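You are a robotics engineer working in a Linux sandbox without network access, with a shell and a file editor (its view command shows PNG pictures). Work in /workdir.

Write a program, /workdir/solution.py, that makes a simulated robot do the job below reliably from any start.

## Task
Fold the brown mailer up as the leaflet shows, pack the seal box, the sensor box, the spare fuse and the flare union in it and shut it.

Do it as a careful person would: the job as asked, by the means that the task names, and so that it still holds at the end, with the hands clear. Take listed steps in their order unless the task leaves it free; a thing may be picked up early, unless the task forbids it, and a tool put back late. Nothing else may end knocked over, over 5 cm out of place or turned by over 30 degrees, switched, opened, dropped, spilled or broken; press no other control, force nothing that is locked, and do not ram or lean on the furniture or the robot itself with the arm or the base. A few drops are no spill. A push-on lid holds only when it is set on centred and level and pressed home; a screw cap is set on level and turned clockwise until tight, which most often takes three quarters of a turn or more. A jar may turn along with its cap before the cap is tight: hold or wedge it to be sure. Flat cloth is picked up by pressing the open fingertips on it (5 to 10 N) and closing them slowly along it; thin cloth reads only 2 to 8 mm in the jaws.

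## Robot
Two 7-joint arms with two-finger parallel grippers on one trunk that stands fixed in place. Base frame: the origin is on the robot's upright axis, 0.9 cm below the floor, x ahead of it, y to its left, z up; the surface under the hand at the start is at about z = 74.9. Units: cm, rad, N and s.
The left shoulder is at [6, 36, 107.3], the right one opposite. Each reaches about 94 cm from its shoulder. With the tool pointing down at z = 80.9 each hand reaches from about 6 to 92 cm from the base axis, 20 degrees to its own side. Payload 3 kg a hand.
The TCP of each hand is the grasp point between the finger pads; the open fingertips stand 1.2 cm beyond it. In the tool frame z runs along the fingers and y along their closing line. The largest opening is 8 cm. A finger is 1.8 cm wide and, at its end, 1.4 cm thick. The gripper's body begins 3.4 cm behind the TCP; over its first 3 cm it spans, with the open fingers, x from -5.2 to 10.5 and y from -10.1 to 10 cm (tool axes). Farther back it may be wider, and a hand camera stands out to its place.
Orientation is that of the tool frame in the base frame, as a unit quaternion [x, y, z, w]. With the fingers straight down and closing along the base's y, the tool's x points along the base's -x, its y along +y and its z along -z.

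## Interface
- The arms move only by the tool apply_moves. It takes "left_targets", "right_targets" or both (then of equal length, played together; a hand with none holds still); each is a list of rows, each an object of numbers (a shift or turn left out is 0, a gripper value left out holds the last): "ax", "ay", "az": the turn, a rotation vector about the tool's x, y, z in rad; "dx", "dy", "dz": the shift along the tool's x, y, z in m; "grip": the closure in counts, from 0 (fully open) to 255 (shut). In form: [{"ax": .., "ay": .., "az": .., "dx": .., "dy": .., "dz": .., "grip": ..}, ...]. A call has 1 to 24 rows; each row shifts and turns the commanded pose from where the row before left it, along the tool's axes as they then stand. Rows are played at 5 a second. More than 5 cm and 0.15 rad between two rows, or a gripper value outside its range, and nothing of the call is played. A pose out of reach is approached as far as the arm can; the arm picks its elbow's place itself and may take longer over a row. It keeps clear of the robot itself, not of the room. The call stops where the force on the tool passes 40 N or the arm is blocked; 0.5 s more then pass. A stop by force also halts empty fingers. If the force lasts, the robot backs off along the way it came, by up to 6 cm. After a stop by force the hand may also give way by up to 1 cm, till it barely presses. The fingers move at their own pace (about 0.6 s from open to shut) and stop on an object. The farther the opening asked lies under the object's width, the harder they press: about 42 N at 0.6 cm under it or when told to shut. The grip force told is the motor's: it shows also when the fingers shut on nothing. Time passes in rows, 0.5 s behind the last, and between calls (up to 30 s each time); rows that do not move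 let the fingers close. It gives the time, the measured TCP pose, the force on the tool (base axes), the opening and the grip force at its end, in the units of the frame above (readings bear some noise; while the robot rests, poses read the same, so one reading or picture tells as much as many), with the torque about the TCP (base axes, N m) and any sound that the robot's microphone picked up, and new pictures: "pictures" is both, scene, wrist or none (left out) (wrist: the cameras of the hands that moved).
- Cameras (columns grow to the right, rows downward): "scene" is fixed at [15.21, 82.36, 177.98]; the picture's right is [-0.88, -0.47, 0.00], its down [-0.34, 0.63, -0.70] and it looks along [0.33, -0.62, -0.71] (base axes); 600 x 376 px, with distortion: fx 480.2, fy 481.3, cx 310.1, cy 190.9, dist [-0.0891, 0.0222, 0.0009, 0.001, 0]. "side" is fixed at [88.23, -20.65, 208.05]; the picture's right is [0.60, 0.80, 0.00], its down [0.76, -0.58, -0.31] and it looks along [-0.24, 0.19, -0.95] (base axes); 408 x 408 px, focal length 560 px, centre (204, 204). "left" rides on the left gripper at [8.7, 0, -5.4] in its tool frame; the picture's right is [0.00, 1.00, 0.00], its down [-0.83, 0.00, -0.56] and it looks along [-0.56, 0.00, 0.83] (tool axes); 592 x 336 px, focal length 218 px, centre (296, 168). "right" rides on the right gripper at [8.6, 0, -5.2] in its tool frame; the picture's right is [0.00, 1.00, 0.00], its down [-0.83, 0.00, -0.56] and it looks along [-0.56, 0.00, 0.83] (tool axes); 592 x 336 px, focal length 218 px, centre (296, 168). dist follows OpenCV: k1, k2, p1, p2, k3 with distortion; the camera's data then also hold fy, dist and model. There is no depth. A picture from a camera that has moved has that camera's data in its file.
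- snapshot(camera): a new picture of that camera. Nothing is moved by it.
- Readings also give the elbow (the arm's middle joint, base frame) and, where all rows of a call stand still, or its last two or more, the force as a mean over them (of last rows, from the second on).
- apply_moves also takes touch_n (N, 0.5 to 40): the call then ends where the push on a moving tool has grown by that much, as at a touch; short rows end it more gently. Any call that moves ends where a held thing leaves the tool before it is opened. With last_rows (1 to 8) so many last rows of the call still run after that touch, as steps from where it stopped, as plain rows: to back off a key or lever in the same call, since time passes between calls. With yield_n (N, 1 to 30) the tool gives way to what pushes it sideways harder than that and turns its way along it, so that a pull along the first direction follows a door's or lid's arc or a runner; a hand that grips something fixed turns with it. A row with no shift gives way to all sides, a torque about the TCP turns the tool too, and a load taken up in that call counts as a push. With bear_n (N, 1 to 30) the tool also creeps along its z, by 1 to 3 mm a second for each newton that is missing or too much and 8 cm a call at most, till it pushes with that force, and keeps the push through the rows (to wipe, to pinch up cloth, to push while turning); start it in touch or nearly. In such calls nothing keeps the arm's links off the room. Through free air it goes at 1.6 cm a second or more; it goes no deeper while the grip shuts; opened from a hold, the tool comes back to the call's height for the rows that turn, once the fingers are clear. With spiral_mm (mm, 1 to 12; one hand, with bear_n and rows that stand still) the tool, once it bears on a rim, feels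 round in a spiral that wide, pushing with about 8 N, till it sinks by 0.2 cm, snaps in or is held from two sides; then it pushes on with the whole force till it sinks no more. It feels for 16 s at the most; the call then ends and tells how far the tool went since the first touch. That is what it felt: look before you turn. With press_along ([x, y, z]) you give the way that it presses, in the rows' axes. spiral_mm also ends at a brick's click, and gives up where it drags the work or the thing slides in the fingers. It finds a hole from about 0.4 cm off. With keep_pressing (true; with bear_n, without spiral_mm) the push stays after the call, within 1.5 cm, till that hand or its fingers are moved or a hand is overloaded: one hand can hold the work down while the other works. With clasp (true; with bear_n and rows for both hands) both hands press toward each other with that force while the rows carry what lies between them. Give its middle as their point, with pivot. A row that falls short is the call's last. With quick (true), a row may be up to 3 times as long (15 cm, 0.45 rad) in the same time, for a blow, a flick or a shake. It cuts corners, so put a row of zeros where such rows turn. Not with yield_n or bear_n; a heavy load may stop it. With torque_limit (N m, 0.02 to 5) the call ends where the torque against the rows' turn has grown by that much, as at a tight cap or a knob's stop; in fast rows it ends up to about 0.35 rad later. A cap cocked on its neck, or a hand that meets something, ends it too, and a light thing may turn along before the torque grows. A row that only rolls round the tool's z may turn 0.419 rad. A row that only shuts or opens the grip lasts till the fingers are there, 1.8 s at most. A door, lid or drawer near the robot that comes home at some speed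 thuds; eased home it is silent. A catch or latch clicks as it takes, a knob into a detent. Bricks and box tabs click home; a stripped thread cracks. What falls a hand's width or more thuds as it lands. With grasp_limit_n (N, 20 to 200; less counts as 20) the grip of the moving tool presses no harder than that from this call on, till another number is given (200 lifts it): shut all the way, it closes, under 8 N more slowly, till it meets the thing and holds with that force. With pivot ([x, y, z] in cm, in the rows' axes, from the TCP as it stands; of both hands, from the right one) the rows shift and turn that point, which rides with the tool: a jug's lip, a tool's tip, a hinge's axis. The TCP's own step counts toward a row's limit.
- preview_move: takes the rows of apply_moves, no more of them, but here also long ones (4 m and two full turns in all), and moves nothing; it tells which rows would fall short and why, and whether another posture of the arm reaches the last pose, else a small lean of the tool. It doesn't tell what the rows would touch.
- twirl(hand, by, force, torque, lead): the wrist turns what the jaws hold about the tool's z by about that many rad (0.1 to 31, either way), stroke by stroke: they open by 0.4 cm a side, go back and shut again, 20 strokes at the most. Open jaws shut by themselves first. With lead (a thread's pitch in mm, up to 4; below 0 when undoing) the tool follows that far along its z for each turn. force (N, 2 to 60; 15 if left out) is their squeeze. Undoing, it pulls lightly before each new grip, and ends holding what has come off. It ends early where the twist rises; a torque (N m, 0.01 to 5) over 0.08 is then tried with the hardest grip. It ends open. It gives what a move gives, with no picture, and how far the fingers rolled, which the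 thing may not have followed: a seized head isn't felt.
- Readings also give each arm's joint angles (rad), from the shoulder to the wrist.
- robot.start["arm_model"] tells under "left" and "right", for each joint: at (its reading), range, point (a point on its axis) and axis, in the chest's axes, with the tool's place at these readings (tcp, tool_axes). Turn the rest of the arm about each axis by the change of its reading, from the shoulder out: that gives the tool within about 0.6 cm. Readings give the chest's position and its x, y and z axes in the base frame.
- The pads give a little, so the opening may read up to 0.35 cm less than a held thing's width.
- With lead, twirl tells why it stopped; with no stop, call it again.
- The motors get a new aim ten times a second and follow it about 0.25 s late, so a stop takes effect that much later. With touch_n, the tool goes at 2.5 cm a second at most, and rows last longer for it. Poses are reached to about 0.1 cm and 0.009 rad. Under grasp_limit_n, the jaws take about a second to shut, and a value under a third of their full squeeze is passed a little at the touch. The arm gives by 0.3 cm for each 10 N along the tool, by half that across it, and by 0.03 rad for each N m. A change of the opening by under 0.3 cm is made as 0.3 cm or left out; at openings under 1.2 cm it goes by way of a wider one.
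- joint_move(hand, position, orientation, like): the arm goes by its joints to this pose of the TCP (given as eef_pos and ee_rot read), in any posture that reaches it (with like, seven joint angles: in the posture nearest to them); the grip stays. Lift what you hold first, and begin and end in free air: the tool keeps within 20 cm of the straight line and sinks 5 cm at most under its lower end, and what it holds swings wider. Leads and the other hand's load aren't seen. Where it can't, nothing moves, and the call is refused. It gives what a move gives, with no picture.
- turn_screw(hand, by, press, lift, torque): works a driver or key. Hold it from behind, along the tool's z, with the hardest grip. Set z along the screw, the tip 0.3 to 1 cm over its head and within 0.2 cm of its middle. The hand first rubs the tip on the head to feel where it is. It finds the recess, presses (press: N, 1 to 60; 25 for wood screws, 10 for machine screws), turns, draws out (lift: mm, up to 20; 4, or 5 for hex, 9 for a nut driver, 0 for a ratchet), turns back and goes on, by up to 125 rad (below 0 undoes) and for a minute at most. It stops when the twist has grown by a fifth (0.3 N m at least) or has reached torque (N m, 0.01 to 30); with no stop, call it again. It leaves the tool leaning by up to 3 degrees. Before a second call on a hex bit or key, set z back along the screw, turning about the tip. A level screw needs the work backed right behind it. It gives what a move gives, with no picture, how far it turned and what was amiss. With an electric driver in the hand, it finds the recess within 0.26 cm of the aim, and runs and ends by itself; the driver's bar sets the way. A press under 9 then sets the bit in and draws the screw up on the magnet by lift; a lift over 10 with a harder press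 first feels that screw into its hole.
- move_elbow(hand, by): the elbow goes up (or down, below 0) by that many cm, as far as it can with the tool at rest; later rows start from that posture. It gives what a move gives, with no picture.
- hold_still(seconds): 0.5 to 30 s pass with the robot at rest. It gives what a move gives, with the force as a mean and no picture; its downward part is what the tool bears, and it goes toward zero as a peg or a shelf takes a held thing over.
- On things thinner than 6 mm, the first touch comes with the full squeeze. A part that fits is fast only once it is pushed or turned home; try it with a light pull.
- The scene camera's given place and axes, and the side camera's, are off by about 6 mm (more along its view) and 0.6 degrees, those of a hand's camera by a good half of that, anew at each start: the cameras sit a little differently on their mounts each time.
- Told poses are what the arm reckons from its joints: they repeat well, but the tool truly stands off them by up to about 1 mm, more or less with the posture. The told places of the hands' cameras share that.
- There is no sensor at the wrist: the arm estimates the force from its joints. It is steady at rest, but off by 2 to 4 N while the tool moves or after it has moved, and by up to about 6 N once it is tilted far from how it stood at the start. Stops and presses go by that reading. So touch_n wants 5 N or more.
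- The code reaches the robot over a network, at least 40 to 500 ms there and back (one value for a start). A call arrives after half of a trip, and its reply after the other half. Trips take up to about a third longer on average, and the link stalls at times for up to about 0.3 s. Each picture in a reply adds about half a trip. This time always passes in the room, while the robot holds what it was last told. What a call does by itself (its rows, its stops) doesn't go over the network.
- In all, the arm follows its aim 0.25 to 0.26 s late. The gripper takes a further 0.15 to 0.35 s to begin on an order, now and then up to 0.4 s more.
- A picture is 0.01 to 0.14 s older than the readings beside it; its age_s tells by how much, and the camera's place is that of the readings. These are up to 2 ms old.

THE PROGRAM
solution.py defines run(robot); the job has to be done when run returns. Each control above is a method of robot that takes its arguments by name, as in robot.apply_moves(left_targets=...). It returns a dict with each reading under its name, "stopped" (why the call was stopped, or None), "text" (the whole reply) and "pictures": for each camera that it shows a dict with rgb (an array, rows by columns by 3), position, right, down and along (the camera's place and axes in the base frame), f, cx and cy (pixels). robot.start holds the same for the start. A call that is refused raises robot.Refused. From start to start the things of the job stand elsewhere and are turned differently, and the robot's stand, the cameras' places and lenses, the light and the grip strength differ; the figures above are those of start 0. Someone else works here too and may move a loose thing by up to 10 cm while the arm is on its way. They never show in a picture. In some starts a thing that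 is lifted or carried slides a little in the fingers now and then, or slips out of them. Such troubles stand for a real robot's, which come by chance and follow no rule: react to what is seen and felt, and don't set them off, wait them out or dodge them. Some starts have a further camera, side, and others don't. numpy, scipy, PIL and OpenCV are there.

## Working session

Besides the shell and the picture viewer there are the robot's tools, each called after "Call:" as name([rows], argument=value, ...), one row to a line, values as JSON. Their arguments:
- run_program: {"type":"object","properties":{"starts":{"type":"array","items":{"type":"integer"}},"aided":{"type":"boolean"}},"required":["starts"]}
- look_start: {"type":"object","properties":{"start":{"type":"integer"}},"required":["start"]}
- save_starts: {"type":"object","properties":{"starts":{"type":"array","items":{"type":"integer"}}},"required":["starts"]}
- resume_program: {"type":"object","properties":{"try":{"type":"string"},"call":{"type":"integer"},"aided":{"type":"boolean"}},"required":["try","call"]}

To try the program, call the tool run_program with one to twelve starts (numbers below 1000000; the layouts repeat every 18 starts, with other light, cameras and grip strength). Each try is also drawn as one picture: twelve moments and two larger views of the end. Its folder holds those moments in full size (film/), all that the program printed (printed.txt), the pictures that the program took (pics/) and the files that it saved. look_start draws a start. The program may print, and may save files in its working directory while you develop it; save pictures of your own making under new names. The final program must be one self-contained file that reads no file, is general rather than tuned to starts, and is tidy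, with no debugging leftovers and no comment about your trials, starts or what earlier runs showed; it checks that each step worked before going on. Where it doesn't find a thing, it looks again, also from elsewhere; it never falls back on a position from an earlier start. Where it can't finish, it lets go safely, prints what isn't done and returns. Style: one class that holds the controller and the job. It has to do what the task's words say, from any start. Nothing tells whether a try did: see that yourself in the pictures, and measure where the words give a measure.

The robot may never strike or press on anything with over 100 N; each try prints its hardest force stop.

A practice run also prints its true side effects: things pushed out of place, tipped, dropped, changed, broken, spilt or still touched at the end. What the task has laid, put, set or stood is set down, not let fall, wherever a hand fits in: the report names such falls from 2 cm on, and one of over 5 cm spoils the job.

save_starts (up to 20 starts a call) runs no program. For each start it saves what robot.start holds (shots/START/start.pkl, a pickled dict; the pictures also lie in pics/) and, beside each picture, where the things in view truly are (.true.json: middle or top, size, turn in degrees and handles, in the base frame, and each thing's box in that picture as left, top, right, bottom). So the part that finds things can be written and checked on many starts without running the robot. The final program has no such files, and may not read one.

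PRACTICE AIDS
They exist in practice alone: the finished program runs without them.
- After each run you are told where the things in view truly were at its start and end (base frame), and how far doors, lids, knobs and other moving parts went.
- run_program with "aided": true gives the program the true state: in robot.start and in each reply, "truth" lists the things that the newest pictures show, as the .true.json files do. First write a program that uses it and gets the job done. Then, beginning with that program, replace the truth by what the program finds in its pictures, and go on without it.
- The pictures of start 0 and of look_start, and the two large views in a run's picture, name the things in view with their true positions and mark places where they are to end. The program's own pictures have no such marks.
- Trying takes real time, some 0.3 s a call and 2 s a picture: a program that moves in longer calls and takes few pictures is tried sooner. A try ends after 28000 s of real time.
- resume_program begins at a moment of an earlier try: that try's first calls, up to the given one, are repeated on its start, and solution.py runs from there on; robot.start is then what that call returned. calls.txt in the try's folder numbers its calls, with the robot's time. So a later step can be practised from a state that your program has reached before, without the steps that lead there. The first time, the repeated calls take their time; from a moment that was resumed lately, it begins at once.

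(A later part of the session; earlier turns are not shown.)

```bash
cd /workdir && ls && wc -l src/*.py && cat build.py
```

```text
build.py
dev
pics
runs
shots
solution.py
src
start0
v
  155 src/a_head.py
  166 src/b_motion.py
  155 src/d_vision.py
  100 src/e_scene.py
  112 src/f_survey.py
  205 src/g_parts.py
  402 src/h_fold.py
   78 src/j_job.py
 1373 total
"""build.py [final | last=N] [resume=RUN:STEP] [look=1]"""
import sys,glob,pickle,base64
a=dict(x.split('=') for x in sys.argv[1:] if '=' in x)
src=''.join(open(f).read() for f in sorted(glob.glob('/workdir/src/*.py')))
if 'final' not in sys.argv:
    res=None
    if 'resume' in a:
        r,k=a['resume'].split(':'); n,t,d=pickle.load(open(glob.glob(f'/workdir/runs/{r}*/log.pkl')[0] if '_' not in r else f'/workdir/runs/{r}/log.pkl','rb'))['marks'][int(k)]
        res=base64.b64encode(pickle.dumps((int(k),n,d))); print('resume at call',n,'time',t)
    src+=open('/workdir/dev/wrap.py').read()+f"LAST={a.get('last',99)}\nDEBUG_LOOK={a.get('look',0)}\nRESUME={res!r}\n"
compile(src,'solution.py','exec'); open('/workdir/solution.py','w').write(src); print(len(src.splitlines()),'lines')
```

```bash
cd /workdir && cat src/a_head.py src/b_motion.py
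```

```text
"""Fold a roll-end mailer, pack four spare parts in it and shut it.

Lengths are in cm and angles in degrees.  The mailer frame has its origin on the table under the
middle of the base panel, x to the right, y toward the lid and z up.  A waypoint is a tuple
(TCP position, tool axes, finger gap) in the base frame, in which None means "as before".
"""
import itertools
import re

import cv2
import numpy as np
from scipy.optimize import least_squares
from scipy.spatial.transform import Rotation

HANDS = ('left', 'right')
SIDE = {'left': -1, 'right': 1}
OTHER = {'left': 'right', 'right': 'left'}


def vec(*values):
    return np.array(values, float)


def rot(rotvec):
    return cv2.Rodrigues(np.asarray(rotvec, float))[0]


def rx(angle):
    return rot([np.radians(angle), 0, 0])


def ry(angle):
    return rot([0, np.radians(angle), 0])


def rz(angle):
    return rot([0, 0, np.radians(angle)])


def down(heading):
    """Tool axes with the fingers straight down and the camera's side toward the heading."""
    return rz(heading) @ np.diag([1.0, -1.0, -1.0])


def cos_sin(angle):
    return np.cos(np.radians(angle)), np.sin(np.radians(angle))


def wrap(angle, period=360):
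    return (angle + period / 2) % period - period / 2


def turn_between(axes, goal):
    return Rotation.from_matrix(axes.T @ goal).as_rotvec()


def cuboid(xs, ys, zs):
    return np.array(list(itertools.product(xs, ys, zs)), float)


def mailer_panels():
    """Each panel's parent, a point and the axis of its crease, and its corners in the flat."""
    def slab(outline):
        return np.array([(x, y, z) for x, y in outline for z in (-CARD / 2, CARD / 2)])

    def both_sides(half):
        return slab(half + [(-x, y) for x, y in half])

    panels = {
        'base': (None, None, None, both_sides([(9.85, -5.67), (9.85, 5.67)])),
        'front': ('base', vec(0, -WALL_Y, 0), vec(-1, 0, 0),
                  both_sides([(9.48, -5.67), (9.48, -11.55)])),
        'back': ('base', vec(0, WALL_Y, 0), vec(1, 0, 0), both_sides([(9.48, 5.67), (9.48, 11.57)])),
        'lid': ('back', vec(0, 11.57, 0), vec(1, 0, 0), both_sides([(8.7, 11.57), (8.7, 22.52)])),
        'tuck': ('lid', vec(0, 22.52, 0), vec(1, 0, 0),
                 both_sides([(8.3, 22.52), (8.3, 25.7), (8.0, 26.7), (7.3, 27.4), (6.3, 27.7)]))}
    ear = [(9.48, 11.4), (12.5, 11.2), (14.88, 9.8), (14.88, 6.35), (14.5, 6.0), (9.48, 6.0)]
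    wing = [(8.7, 11.6), (10.6, 12.45), (12.1, 14.0), (13.7, 16.45), (13.7, 20.1), (8.7, 21.9)]
    for side, sign in SIDE.items():
        for name, parent, outline in (
                ('front ear', 'front', [(x, -y) for x, y in ear]),
                ('back ear', 'back', ear),
                ('wing', 'lid', wing),
                ('wall', 'base', [(9.85, -5.8), (9.85, 5.8), (15.74, -5.8), (15.74, 5.8)]),
                ('top', f'{side} wall', [(15.74, -5.5), (15.74, 5.5), (16.41, -5.5), (16.41, 5.5)]),
                ('liner', f'{side} top', [(16.41, -5.45), (16.41, 5.45), (22.2, -5.13), (22.2, 5.13)])):
            panels[f'{side} {name}'] = (parent, vec(sign * outline[0][0], 0, 0), vec(0, -sign, 0),
                                        slab(outline) * (sign, 1, 1))
    return panels


CARD = 0.3
WALL_Y = 5.67
PANELS = mailer_panels()
PANEL_ENDS = np.cumsum([0] + [len(panel[3]) for panel in PANELS.values()])
BLANK_MIDDLE = vec(0, 5, 0)
LID_HINGE = vec(0, WALL_Y, 6.05)
LID_LENGTH = 10.95
DRAG_SPOTS = [vec(x * sign, y, 0) for sign in (-1, 1) for x, y in
              ((19, 0), (11.3, -8.3), (11.8, 8.3), (10.3, 17.5), (4.5, 24), (4, -8))]
CARD_CHROMA = 0.27
NOMINAL_TABLE_Z = 74.5
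TURNING_PLACE = 20  # in from the table's edge: the blank turns there without tipping or touching
DRAG_GAIN = 1.08  # the blank lags a little behind the fingertips
CREASE_TIME = 13  # seconds that an overbent crease is held, to take its set
GRASP_PITCH = 8

# How far a hand camera may be off: shift, turn and the blur of an edge in pixels.
MOUNT_SPREAD = {(hand, key): spread for hand in HANDS for key, spread in
                zip((0, 1, 2, 3, 4, 5, 'blur'), (0.35, 0.35, 0.6, 0.4, 0.4, 0.4, 0.4))}

# Typical length, width and height of what shows of each part, the share of that length that
# shows at its foot, and its range of (warm, green) log chroma against the table.
PARTS = {
    'seal box': dict(size=(6.0, 4.0, 1.8), foot=1.0, tint=((-0.5, 0.25), (0.45, 3))),
    'sensor box': dict(size=(7.1, 3.6, 1.8), foot=1.0, tint=((-4, -0.5), (-0.35, 0.25))),
    'flare union': dict(size=(5.0, 1.6, 1.8), foot=1.0, tint=((0.45, 0.075), (4, 1))),
    'spare fuse': dict(size=(4.8, 2.2, 2.4), foot=0.55, tint=((0.07, -0.08), (0.27, 0.08)))}

# The order of packing, each part with the end of the free room that it goes to (0: the middle)
# and the height of the fingertips over its foot.
PACKING = {'flare union': (1, 0.45), 'seal box': (-1, 0.6), 'sensor box': (1, 0.8), 'spare fuse': (0, 1.2)}

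# Points of the tool: the TCP, the fingertips, and their edges toward and away from the camera.
TCP, TIP, TIP_NEAR, TIP_FAR = (0, 0, 0), (0, 0, 1.2), (0.9, 0, 1.2), (-0.9, 0, 1.2)
STAY = (None, None, None)

# Joint angles with the hand over the table, from elbow in to elbow far out.
POSTURES = np.array([
    [0.9, 0.3, -0.6, 2.15, 0.2, 0.9, 0.3], [0.2, 0.1, 0.1, 2.15, 0.0, 0.85, 0.3],
    [-0.7, 0.3, 0.95, 2.15, -0.3, 0.85, 0.45], [-1.05, 0.5, 1.3, 2.15, -0.55, 0.95, 0.6],
    [-1.2, 0.7, 1.45, 2.15, -0.8, 1.1, 0.7], [-1.2, 0.95, 1.55, 2.1, -1.0, 1.25, 0.8],
    [-1.2, 1.2, 1.6, 2.1, -1.2, 1.4, 0.85], [-1.15, 1.45, 1.65, 2.1, -1.4, 1.55, 0.85]])


class MailerJob:
    """Arm control, perception and the steps of the job.  A step that fails raises RuntimeError."""

    def __init__(self, robot):
        self.robot = robot
        self.reading = robot.start
        self.aim = {hand: self.pose(hand) for hand in HANDS}
        self.arms = {hand: self.read_arm(hand) for hand in HANDS}
        # The mailer's crease angles and pose, and the errors of the hand cameras' mounts.
        self.state = dict.fromkeys([*PANELS, *MOUNT_SPREAD], 0.0)
        self.state.update(x=0.0, y=0.0, z=NOMINAL_TABLE_Z, yaw=0.0, scale=1.0)
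        self.tints = {}
        self.calibrated = False
        self.table_origin = self.table_yaw = self.table_outline = None
        self.parts = {}
        self.packed = {}
        self.locked = set()
        self.exits = {}  # for a hand that holds the mailer, its way out
        self.clicks = 0

    # ---------------------------------------------------------------- moving

    def pose(self, hand):
        return (vec(*self.reading[f'{hand}_eef_pos']),
                Rotation.from_quat(self.reading[f'{hand}_ee_rot']).as_matrix())

    def gap(self, hand):
        return self.reading[f'{hand}_finger_gap']

    def interpolate(self, plans, step, turn):
        """Cut the hands' waypoints into equally many steps of at most step cm and turn rad."""
        now, steps = dict(self.aim), {hand: [] for hand in plans}
        for ways in zip(*plans.values()):
            legs = {hand: (np.zeros(3) if position is None else position - now[hand][0],
                           np.zeros(3) if axes is None else turn_between(now[hand][1], axes), gap)
                    for hand, (position, axes, gap) in zip(plans, ways)}
            count = 1 + int(0.999 * max(max(np.linalg.norm(shift) / step, np.linalg.norm(twist) / turn)
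                                        for shift, twist, _ in legs.values()))
            for hand, (shift, twist, gap) in legs.items():
                position, axes = now[hand]
                steps[hand] += [(position + shift * share, axes @ rot(twist * share), gap)
                                for share in np.arange(1, count + 1) / count]
                now[hand] = steps[hand][-1][:2]
        return steps

    def row(self, hand, way):
        """The controller's row that takes the hand's aim to this waypoint."""
        (position, axes), self.aim[hand] = self.aim[hand], way[:2]
        change = np.r_[(way[0] - position) @ axes / 100, turn_between(axes, way[1])].round(8)
        row = dict(zip(('dx', 'dy', 'dz', 'ax', 'ay', 'az'), change.tolist()))
        if way[2] is not None:
            row['grip'] = float(np.clip(255 * (1 - way[2] / 8), 0, 255))
        return row

    def move(self, plans, step=4.0, turn=0.14, loaded=False, **options):
        """Take the hands through their waypoints together; False if a touch ended that early.

        A flap that springs out of the jaws stops a call too, which matters only when loaded.
        """
        while any(plans.values()):
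            steps = self.interpolate(plans, step, turn)
            self.reading = self.robot.apply_moves(**options, **{
                f'{hand}_targets': [self.row(hand, way) for way in ways[:24]]
                for hand, ways in steps.items()})
            text, stopped, played = self.reading['text'], self.reading['stopped'], 24
            self.clicks += text.count('click')
            if stopped or 'out of reach' in text:
                self.aim.update({hand: self.pose(hand) for hand in plans})
                if stopped and 'touch_n' in options:
                    return False
                if loaded or 'left the tool' not in (stopped or ''):
                    raise RuntimeError(stopped or re.search('.*out of reach.*', text).group())
                played = int(re.search(r'stopped in row (\d+)|$', text).group(1) or 24)
            plans = {hand: ways[played:] for hand, ways in steps.items()}
        return True

    def go(self, hand, *ways, **options):
        return self.move({hand: list(ways)}, **options)

    def grip(self, hand, gap, rows=1, **options):
        self.go(hand, *[(None, None, gap)] * rows, **options)

    def wait(self, seconds):
        self.reading = self.robot.hold_still(seconds=seconds)

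    def lifted(self, hand, height):
        return self.aim[hand][0] + vec(0, 0, height), None, None

    def from_mailer(self, point):
        state = self.state
        return state['scale'] * vec(*point) @ rz(state['yaw']).T + (state['x'], state['y'], state['z'])

    def in_mailer(self, point):
        return (point - self.from_mailer(TCP)) @ rz(self.state['yaw']) / self.state['scale']

    def way(self, point, axes, contact=TIP, gap=None, side=1):
        """The waypoint that puts a point of the tool at a point of the mailer.

        With side -1 all is mirrored from the mailer's right to its left.
        """
        mirror, flip = np.diag([side, 1, 1]), np.diag([1, side, 1])
        axes = rz(self.state['yaw']) @ mirror @ axes @ flip
        return self.from_mailer(mirror @ point) - axes @ flip @ contact, axes, gap

    # ---------------------------------------------------------------- arm postures

    def read_arm(self, hand):
        start = self.robot.start
        model, chest = start['arm_model'][hand], np.array(start['chest axes'])
        axes = np.array(model['axis']) @ chest
        axes /= np.linalg.norm(axes, axis=1, keepdims=True)
        return dict(at=vec(*model['at']), limits=np.array(model['range']).T, axes=axes,
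                    cross=np.cross(np.eye(3), axes[:, None]),
                    points=np.array(model['point']) @ chest + start['chest position'],
                    tcp=vec(*model['tcp']) @ chest + start['chest position'],
                    tool=(np.array(model['tool_axes']) @ chest).T)

    def forward(self, hand, joints):
        """The tool's position and axes, a point on each joint, and the Jacobian."""
        arm = self.arms[hand]
        angles = (joints - arm['at'])[:, None, None]
        turns = np.eye(3) + np.sin(angles) * arm['cross'] + (1 - np.cos(angles)) * arm['cross'] @ arm['cross']
        frame, origin, points, axes = np.eye(3), np.zeros(3), np.empty((7, 3)), np.empty((7, 3))
        for i in range(7):
            points[i], axes[i] = frame @ arm['points'][i] + origin, frame @ arm['axes'][i]
            frame = frame @ turns[i]
            origin = points[i] - frame @ arm['points'][i]
        tcp = frame @ arm['tcp'] + origin
        return tcp, frame @ arm['tool'], points, np.c_[np.cross(axes, tcp - points) / 30, axes].T

    def inverse(self, hand, joints, position, axes, rounds):
        """Damped least-squares steps toward a pose, much as the robot's own controller takes them."""
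        for _ in range(rounds):
            tcp, tool, points, jacobian = self.forward(hand, joints)
            error = np.r_[(position - tcp) / 30, tool @ turn_between(tool, axes)]
            miss = np.linalg.norm(error)
            if miss < 0.004:
                break
            change = jacobian.T @ np.linalg.solve(jacobian @ jacobian.T + 0.001 * np.eye(6), error)
            joints = np.clip(joints + change * min(1, 0.12 / miss), *self.arms[hand]['limits'])
        return joints, miss, points, jacobian

    def ease(self, hand, joints, ways):
        """The least margin from joint ends, singular poses, the table and the other arm's side
        along these waypoints; below 0 where the arm can't follow them."""
        low, high = self.arms[hand]['limits']
        least = 1.5
        for position, axes, _ in ways:
            joints, miss, points, jacobian = self.inverse(hand, joints, position, axes, 8)
            margin = min(np.minimum(joints - low, high - joints).min() / 0.3,
                         np.linalg.svd(jacobian, compute_uv=False)[-1] / 0.25,
                         (points[3:, 2].min() - self.state['z'] - 8) / 8,
                         (-SIDE[hand] * points[3, 1] - 8) / 16)
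            least = min(least, margin - 60 * max(miss - 0.004, 0))
            if least < -1:
                break
        return least

    def best_posture(self, hand, ways):
        """The ease of these waypoints and the joint angles at the present pose that give it."""
        ways = self.interpolate({hand: ways}, 5, 0.2)[hand]
        options = [vec(*self.reading[f'{hand}_joint angles'])]
        options += [self.inverse(hand, seed, *self.aim[hand], 40)[0] for seed in POSTURES]
        eases = [self.ease(hand, joints, ways) for joints in options]
        best = 0 if eases[0] > 0.9 * abs(max(eases)) else np.argmax(eases)
        return eases[best], options[best]

    def lookout(self, hand):
        """The free pose from which a hand sees the mailer and sets out on its tasks."""
        middle = self.from_mailer((0, 3, 0))
        return (vec(np.clip(middle[0] - 4, 42, 62), 0.6 * middle[1] - 25 * SIDE[hand], middle[2] + 31),
                ry(18) @ down(180), None)

    def withdraw(self, *hands):
        """Bring the hands to their lookouts."""
        away = [hand for hand in hands if np.linalg.norm(self.aim[hand][0] - self.lookout(hand)[0]) > 3]
        self.move({hand: [self.lookout(hand)] for hand in away})

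    def prepare(self, hand, ways):
        """At the lookout, take the posture from which the arm follows these waypoints best."""
        self.withdraw(hand)
        position, axes = self.aim[hand]
        self.reading = self.robot.joint_move(
            hand=hand, position=position.tolist(), like=self.best_posture(hand, ways)[1].tolist(),
            orientation=Rotation.from_matrix(axes).as_quat().tolist())
```

```bash
cd /workdir && cat src/d_vision.py src/e_scene.py src/f_survey.py
```

```text
    # ---------------------------------------------------------------- pictures

    def hand_solids(self, hand):
        """Convex pieces, a little oversize, that cover a hand and its forearm."""
        position, axes = self.pose(hand)
        inner = self.gap(hand) / 2 - 0.6
        finger = np.vstack([cuboid((-1.5, 1.5), (inner, inner + 2.7), (1.9,)),
                            cuboid((-1.7, 1.7), (inner, inner + 4.2), (-2.4, -4))])
        pieces = [finger, finger * (1, -1, 1), cuboid((-5.5, 3), (-11, 11), (-3, -12)),
                  cuboid((2, 11.3), (-2.4, 2.4), (-4.2, -11)), cuboid((-7, 7), (-7, 7), (-11, -30))]
        return [position + piece @ axes.T for piece in pieces]

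    def make_view(self, hand, picture):
        """A hand camera's picture as log chroma, with a mask of what the hands leave visible."""
        light = np.log(cv2.GaussianBlur(np.asarray(picture['rgb'], np.float32), (0, 0), 0.7) + 6)
        red, green, blue = cv2.split(light)
        view = dict(hand=hand, origin=vec(*picture['position']), focal=picture['f'],
                    axes=np.array([picture[key] for key in ('right', 'down', 'along')]).T,
                    centre=vec(picture['cx'], picture['cy']) - 0.5, light=light.mean(axis=2))
        hidden = self.hand_solids(hand)[:2] + self.hand_solids(OTHER[hand])
        view['clear'] = ~self.paint(view, [self.project(view, solid) for solid in hidden])
        chroma = np.dstack([red - blue, green - (red + blue) / 2])
        if hand not in self.tints:
            self.tints[hand] = self.learn_tints(
                chroma[view['clear'] & (view['light'] > np.percentile(view['light'], 85) - 0.45)])
        table, card = self.tints[hand]
        chroma -= table
        chroma[..., 1] -= np.maximum(chroma[..., 0], 0) * card[1] / card[0]
        view['chroma'] = chroma
        view['card'] = chroma[..., 0] - CARD_CHROMA
        view['votes'] = np.sign(view['card']) * view['clear']
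        return view

    @staticmethod
    def learn_tints(chroma):
        """The chroma of the table, and of the card against it, among a view's bright pixels."""
        greys = np.round(chroma[chroma[:, 0] < 0.25] / 0.03)
        tints, counts = np.unique(greys, axis=0, return_counts=True)
        table = np.median(chroma[np.linalg.norm(chroma - 0.03 * tints[counts.argmax()], axis=1) < 0.05], axis=0)
        browns = (chroma - table)[abs(chroma[:, 0] - table[0] - 0.52) < 0.17]
        return table, np.median(np.vstack([browns, (0.5, 0.04)]), axis=0)

    def camera(self, view, state=None):
        """The camera's place and axes, corrected by the calibration of its mount."""
        mount = vec(*((state or self.state)[view['hand'], i] for i in range(6)))
        return view['origin'] + view['axes'] @ mount[:3], view['axes'] @ rot(np.radians(mount[3:]))

    def project(self, view, points, state=None):
        origin, axes = self.camera(view, state)
        local = (points - origin) @ axes
        return view['centre'] + view['focal'] * local[..., :2] / np.maximum(local[..., 2:], 1.0)

    def unproject(self, view, pixels, height):
        """Where the rays of these pixels pass the given height over the table."""
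        origin, axes = self.camera(view)
        rays = np.c_[(pixels - view['centre']) / view['focal'], np.ones(len(pixels))] @ axes.T
        return origin + rays * (self.state['z'] + height - origin[2]) / np.minimum(rays[:, 2:], -1e-3)

    @staticmethod
    def paint(view, solids):
        mask = np.zeros(view['light'].shape, np.uint8)
        for pixels in solids:
            cv2.fillConvexPoly(mask, cv2.convexHull(np.round(pixels * 4).astype(np.int32)), 1, shift=2)
        return mask.view(bool)

    @staticmethod
    def sample(image, pixels):
        return cv2.remap(image.astype(np.float32), pixels.astype(np.float32), None, cv2.INTER_LINEAR)

    # ---------------------------------------------------------------- tracking the mailer

    @staticmethod
    def corners(state):
        """The corners of all panels in the base frame."""
        placed = {}
        for name, (parent, point, axis, _) in PANELS.items():
            if parent is None:
                axes, origin = np.eye(3), vec(0, 0, CARD / 2)
                point, axis = vec(0, WALL_Y, 0), vec(-1, 0, 0)
            else:
                axes, origin = placed[parent]
            folded = axes @ rot(axis * np.radians(state[name]))
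            placed[name] = folded, origin + (axes - folded) @ point
        local = np.vstack([PANELS[name][3] @ axes.T + origin for name, (axes, origin) in placed.items()])
        return state['scale'] * local @ rz(state['yaw']).T + (state['x'], state['y'], state['z'])

    def silhouette(self, view, pixels):
        return self.paint(view, np.split(pixels, PANEL_ENDS[1:-1]))

    def choose(self, views, options):
        """Of these (change of state, cost), adopt the one whose silhouette covers the card best."""
        def merit(option):
            corners = self.corners({**self.state, **option[0]})
            return sum(view['votes'][self.silhouette(view, self.project(view, corners))].sum()
                       for view in views) - option[1]
        self.state.update(max(options, key=merit)[0])

    def match_outline(self, view, reach):
        """Pair points on the model's silhouette with the nearest card edge within reach pixels.

        Gives the points as weights on the corners, their outward normals, the edge pixels and
        the number of points that were tried.
        """
        corners = self.corners(self.state)
        pixels = self.project(view, corners)
        weights, normals = [], []
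        for first, last in zip(PANEL_ENDS, PANEL_ENDS[1:]):
            hull = first + cv2.convexHull(pixels[first:last].astype(np.float32), returnPoints=False)[:, 0]
            for a, b in zip(hull, np.roll(hull, -1)):
                run = pixels[b] - pixels[a]
                count = min(int(np.linalg.norm(run) / 4), 40)
                along = np.zeros((count, len(corners)))
                along[:, b] = (np.arange(count) + 0.5) / max(count, 1)
                along[:, a] = 1 - along[:, b]
                weights.append(along)
                normals += [vec(run[1], -run[0]) / max(np.linalg.norm(run), 1)] * count
        weights, normals = np.vstack(weights), np.array(normals)
        points = self.project(view, weights @ corners)
        steps = np.arange(-reach - 1, reach + 2)
        lines = points[:, None] + steps[:, None] * normals[:, None]
        beyond = self.sample(self.silhouette(view, pixels), (points + 2.5 * normals)[:, None])[:, 0]
        clear = self.sample(view['clear'], lines) > 0.99
        tried = (beyond < 0.2) & clear[:, reach - 1:reach + 4].all(axis=1)
        card = self.sample(view['card'], lines)
        falls = (card[:, :-1] > 0) & (card[:, 1:] <= 0) & clear[:, :-1] & clear[:, 1:]
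        offsets = np.where(falls, steps[:-1] - card[:, :-1] / np.minimum(np.diff(card), -1e-6), np.inf)
        offset = offsets[np.arange(len(points)), abs(offsets).argmin(axis=1)]
        found = tried & (abs(offset) <= reach)
        edges = points[found] + offset[found, None] * normals[found]
        return weights[found], normals[found], edges, tried.sum()

    def refine(self, views, spread):
        """Fit the state entries named in spread (name: prior deviation) to the card's outline.

        Gives the share of the model's outline that then lies on an edge.
        """
        names, sigma = list(spread), vec(*spread.values())
        prior, change = vec(*(self.state[name] for name in names)), np.zeros(len(names))

        def misses(trial):
            state = {**self.state, **dict(zip(names, prior + sigma * trial))}
            corners = self.corners(state)
            return np.concatenate([
                ((self.project(view, weights @ corners, state) - edges) * normals).sum(axis=1)
                + state[view['hand'], 'blur'] for view, (weights, normals, edges, _) in zip(views, matches)])

        for reach in (18, 14, 10, 7, 5, 4, 3, 3):
            matches = [self.match_outline(view, reach) for view in views]
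            miss = misses(change)
            slopes = np.array([misses(change + step) - miss for step in 0.01 * np.eye(len(names))]) / 0.01
            trust = 0.5 / (1 + (miss / (0.25 * reach)) ** 2)
            change -= np.linalg.solve(slopes * trust @ slopes.T + np.eye(len(names)),
                                      slopes * trust @ miss + change)
            self.state.update(zip(names, prior + sigma * change))
        return (abs(misses(change)) < 1.5).sum() / max(sum(match[3] for match in matches), 1)

    # ---------------------------------------------------------------- table and parts

    def map_table(self, views):
        """Find the table top and its front edge; gives the middle of the card on it, or None."""
        grid = np.stack(np.meshgrid(np.arange(15, 110, 0.5), np.arange(-90, 90, 0.5), self.state['z'],
                                    indexing='ij'), axis=-1)[:, :, 0]
        seen = bare = card = 0
        for view in views:
            pixels = self.project(view, grid)
            plain = np.linalg.norm(cv2.blur(view['chroma'], (3, 3)), axis=2) < 0.065
            bright = view['light'] > np.percentile(view['light'], 75) - 0.45
            seen += self.sample(view['clear'], pixels)
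            bare += self.sample(view['clear'] & plain & bright, pixels)
            card += self.sample(view['votes'] > 0, pixels)
        bare = self.large_patches(bare > 0.45 * seen)
        front = grid[bare.argmax(axis=0), np.arange(grid.shape[1])][bare.any(axis=0)]
        if len(front) < 120:
            return None
        lines = [np.polyfit(pair[:, 1], pair[:, 0], 1) for pair in np.stack([front[:-80], front[80:]], 1)]
        near = max((abs(np.polyval(line, front[:, 1]) - front[:, 0]) < 0.8 for line in lines), key=np.sum)
        slope, ahead = np.polyfit(front[near, 1], front[near, 0], 1)
        self.table_yaw = -90 - np.degrees(np.arctan(slope))
        self.table_origin = vec(ahead - 0.25, 0, 0)
        self.table_outline = cv2.convexHull(grid[bare][:, :2].astype(np.float32))
        card = self.large_patches((card > 0.6 * seen) & (abs(self.on_table(grid)[..., 1] - 21) < 27))
        return grid[card].mean(axis=0) if card.sum() > 2000 else None

    @staticmethod
    def large_patches(mask):
        mask = cv2.morphologyEx(mask.astype(np.uint8), cv2.MORPH_OPEN, np.ones((5, 5), np.uint8))
        _, labels, stats, _ = cv2.connectedComponentsWithStats(mask)
        areas = stats[:, cv2.CC_STAT_AREA] * (np.arange(len(stats)) > 0)
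        return (areas > 0.7 * areas.max())[labels]

    def on_table(self, point):
        """A point as (along the front edge to the right, in from it, over the top)."""
        return (point - self.table_origin - vec(0, 0, self.state['z'])) @ rz(self.table_yaw)

    def from_table(self, along, inward, height=0.0):
        return self.table_origin + rz(self.table_yaw) @ vec(along, inward, self.state['z'] + height)

    def table_margin(self, point):
        return cv2.pointPolygonTest(self.table_outline, (point[0], point[1]), True)

    def fit_part(self, name, view, hull):
        """The cuboid lying on the table whose silhouette fits this outline, and its misfit."""
        size = PARTS[name]['size']
        rays = np.array(cos_sin(np.arange(0, 360, 15)))
        extent = (hull @ rays).max(axis=0) + 0.3
        flat = self.unproject(view, hull, size[2] / 2)
        (x, y), _, yaw = cv2.minAreaRect(flat[:, :2].astype(np.float32))
        pixel = np.linalg.norm(flat.mean(axis=0) - view['origin']) / view['focal']
        block = cuboid((-0.5, 0.5), (-0.5, 0.5), (0, 1))
        block[::2, 0] *= PARTS[name]['foot']

        def misses(guess):
            solid = block * (*guess[3:], size[2]) @ rz(guess[2]).T + (*guess[:2], self.state['z'])
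            return np.r_[((self.project(view, solid) @ rays).max(axis=0) - extent) * pixel,
                         0.5 * (guess[3:] - size[:2])]

        fit = min((least_squares(misses, [x, y, yaw + turn, *size[:2]], method='lm', max_nfev=80)
                   for turn in (0, 90)), key=lambda result: result.cost)
        return dict(at=vec(*fit.x[:2], self.state['z']), yaw=fit.x[2], length=fit.x[3], width=fit.x[4],
                    doubt=np.sqrt(fit.cost) + 0.5 * abs(fit.x[3:] - size[:2]).sum() + 4 * pixel)

    @staticmethod
    def filled(mask):
        mask = cv2.dilate(mask, None, iterations=2)
        for contour in cv2.findContours(mask, cv2.RETR_EXTERNAL, cv2.CHAIN_APPROX_SIMPLE)[0]:
            if cv2.arcLength(contour, True) < 500:
                cv2.fillConvexPoly(mask, cv2.convexHull(contour), 255)
        return mask

    def spot_part(self, name, views):
        """The most plausible whole sighting of a part in these views, or None."""
        sightings = []
        for view in views:
            mask = cv2.inRange(view['chroma'], *PARTS[name]['tint'])
            if name == 'spare fuse':  # the boxes' white labels have its tint too
                for box in ('seal box', 'sensor box'):
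                    mask &= ~self.filled(cv2.inRange(view['chroma'], *PARTS[box]['tint']))
                mask = cv2.morphologyEx(mask, cv2.MORPH_OPEN, np.ones((5, 5), np.uint8))
            ground = (np.linalg.norm(view['chroma'], axis=2) < 0.065) | (view['card'] > 0)
            for contour in cv2.findContours(mask, cv2.RETR_LIST, cv2.CHAIN_APPROX_SIMPLE)[0]:
                hull = cv2.convexHull(contour)[:, 0].astype(np.float32)
                if cv2.contourArea(contour, oriented=True) > -25:
                    continue
                flat = self.unproject(view, hull, 1.0)
                if (not 5 < cv2.contourArea(flat[:, :2].astype(np.float32)) < 70
                        or self.table_margin(flat.mean(axis=0)) < 0
                        or self.on_table(flat.mean(axis=0))[1] > 50):
                    continue
                rim = np.linspace(hull, np.roll(hull, 1, axis=0), 4, endpoint=False)
                outward = rim - hull.mean(axis=0)
                ring = rim + 6 * outward / np.linalg.norm(outward, axis=2, keepdims=True)
                lies_free = self.sample(ground, ring).mean() > 0.45 or self.is_in_box(flat.mean(axis=0))
                if lies_free and self.sample(view['clear'], ring).min() > 0.5:
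                    sightings.append(self.fit_part(name, view, hull))
        return min((s for s in sightings if s['doubt'] < 3.5), key=lambda s: s['doubt'], default=None)

    # ---------------------------------------------------------------- looking

    def look(self, *hands):
        return [self.make_view(hand, self.robot.snapshot(camera=hand)['pictures'][hand])
                for hand in hands]

    def look_from(self, x, y, height, tilt=25):
        """Both hands' views from mirrored places over the table."""
        self.move({hand: [(vec(x, -y * SIDE[hand], self.state['z'] + height), ry(tilt) @ down(180), 0.5)]
                   for hand in HANDS})
        return self.look(*HANDS)

    def scan(self, views, name, values, cost):
        """Try these values for one entry of the state; each unit of change costs that many pixels."""
        self.choose(views, [({name: value}, cost * abs(value - self.state[name]))
                            for value in [self.state[name], *values]])

    def locate(self, views, creases=()):
        """Update the mailer's pose and these creases; gives the share of its outline that fits."""
        spread = {name: 2.0 for name in PANELS if abs(self.state[name]) > 4 and not self.is_locked(name)}
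        spread.update(dict.fromkeys(creases, 12.0), x=2.0, y=2.0, yaw=5.0)
        expected, results = dict(self.state), []
        for rounds in (0, 3):
            self.state = dict(expected)
            for name, reach in [('x', 10), ('y', 10), ('yaw', 40)] * rounds:
                self.scan(views, name, self.state[name] + np.linspace(-reach, reach, 17), 0)
            for name in creases:
                self.scan(views, name, range(0 if name == 'base' else -50, 131, 8), 1.5)
            results.append((self.refine(views, spread), self.state))
            if results[-1][0] > 0.7:
                break
        fit, self.state = max(results, key=lambda result: result[0])
        return fit

    def is_locked(self, name):
        side, _, panel = name.partition(' ')
        return side in self.locked and panel != 'wing'

    def inspect(self, *creases):
        """Find the mailer and these creases from the free hands' lookouts, else from further back."""
        hands = [hand for hand in HANDS if hand not in self.exits]
        self.withdraw(*hands)
        expected, views = dict(self.state), self.look(*hands)
        if self.locate(views, creases) < 0.6:
            self.move({hand: [(self.aim[hand][0] + vec(-8, 4 * SIDE[hand], 5), None, None)] for hand in hands})
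            self.state, views = expected, views + self.look(*hands)
            if self.locate(views, creases) < 0.4:
                self.state = expected
                raise RuntimeError('the mailer does not look as it should')
        return views

    def feel_table(self):
        """Press both hands lightly on the flat blank; gives the table's height."""
        spots = self.drag_spots(self.from_mailer(BLANK_MIDDLE), self.state['yaw'])

        def tips(height):
            return {hand: [self.way(spot + (0, 0, height), axes, gap=0.5)] for hand, (spot, axes) in spots.items()}

        self.move(tips(3))
        self.move(tips(1), step=1)
        for depth in (0.3, 0.6, 0.9):
            self.move(tips(-depth), step=0.2)
            if all(self.pose(hand)[0][2] - self.aim[hand][0][2] > 0.15 for hand in HANDS):
                break
        else:
            raise RuntimeError('the table was not felt where it was seen')
        height = np.mean([self.pose(hand)[0][2] for hand in HANDS]) - TIP[2] - CARD
        self.move(tips(6))
        return height

    def survey(self):
        """Find the table and the flat blank, and calibrate the hand cameras on the blank."""
        self.state.update(dict.fromkeys(MOUNT_SPREAD, 0.0), scale=1.0)
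        views = self.look_from(48, 22, 37.5) + self.look_from(66, 30, 34.5)
        middle = self.map_table(views)
        if middle is None:
            views += self.look_from(56, 16, 42, tilt=32)
            middle = self.map_table(views)
        if middle is None:
            raise RuntimeError('no flat mailer is in view')
        self.choose(views, [(dict(zip('xy', middle - rz(yaw) @ BLANK_MIDDLE), yaw=yaw), 0)
                            for yaw in range(-180, 180, 6)])
        pose = dict(x=3.0, y=3.0, yaw=8.0)
        self.refine(views, dict(pose, z=1.0))
        middle = np.minimum(self.from_mailer(BLANK_MIDDLE), (68, np.inf, np.inf))
        self.move({hand: [(middle + vec(-3, -17 * side, 22), down(-110 * side), 8)]
                   for hand, side in SIDE.items()})
        views += self.look(*HANDS)
        if self.refine(views, {**pose, **MOUNT_SPREAD, 'z': 1.0}) < 0.8:
            raise RuntimeError('the views of the mailer disagree')
        self.state['z'] = self.feel_table()
        self.refine(views, {**pose, **MOUNT_SPREAD, 'z': 0.03, 'scale': 0.003})
        self.map_table(views[:4])
        self.note_parts(views)
        self.calibrated = True

    def note_parts(self, views):
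        for name in PARTS:
            sighting = name not in self.packed and self.spot_part(name, views)
            if sighting:
                self.parts[name] = sighting

    def search_part(self, name):
        """Look for a part from one place after another."""
        self.parts.pop(name, None)
        self.withdraw(*HANDS)
        for x, y in ((58, 24), (70, 15), (66, 42), (46, 44), (44, 18)):
            self.note_parts(self.look_from(x, y, 32))
            if name in self.parts:
                return
        raise RuntimeError(f'the {name} was not found')
```

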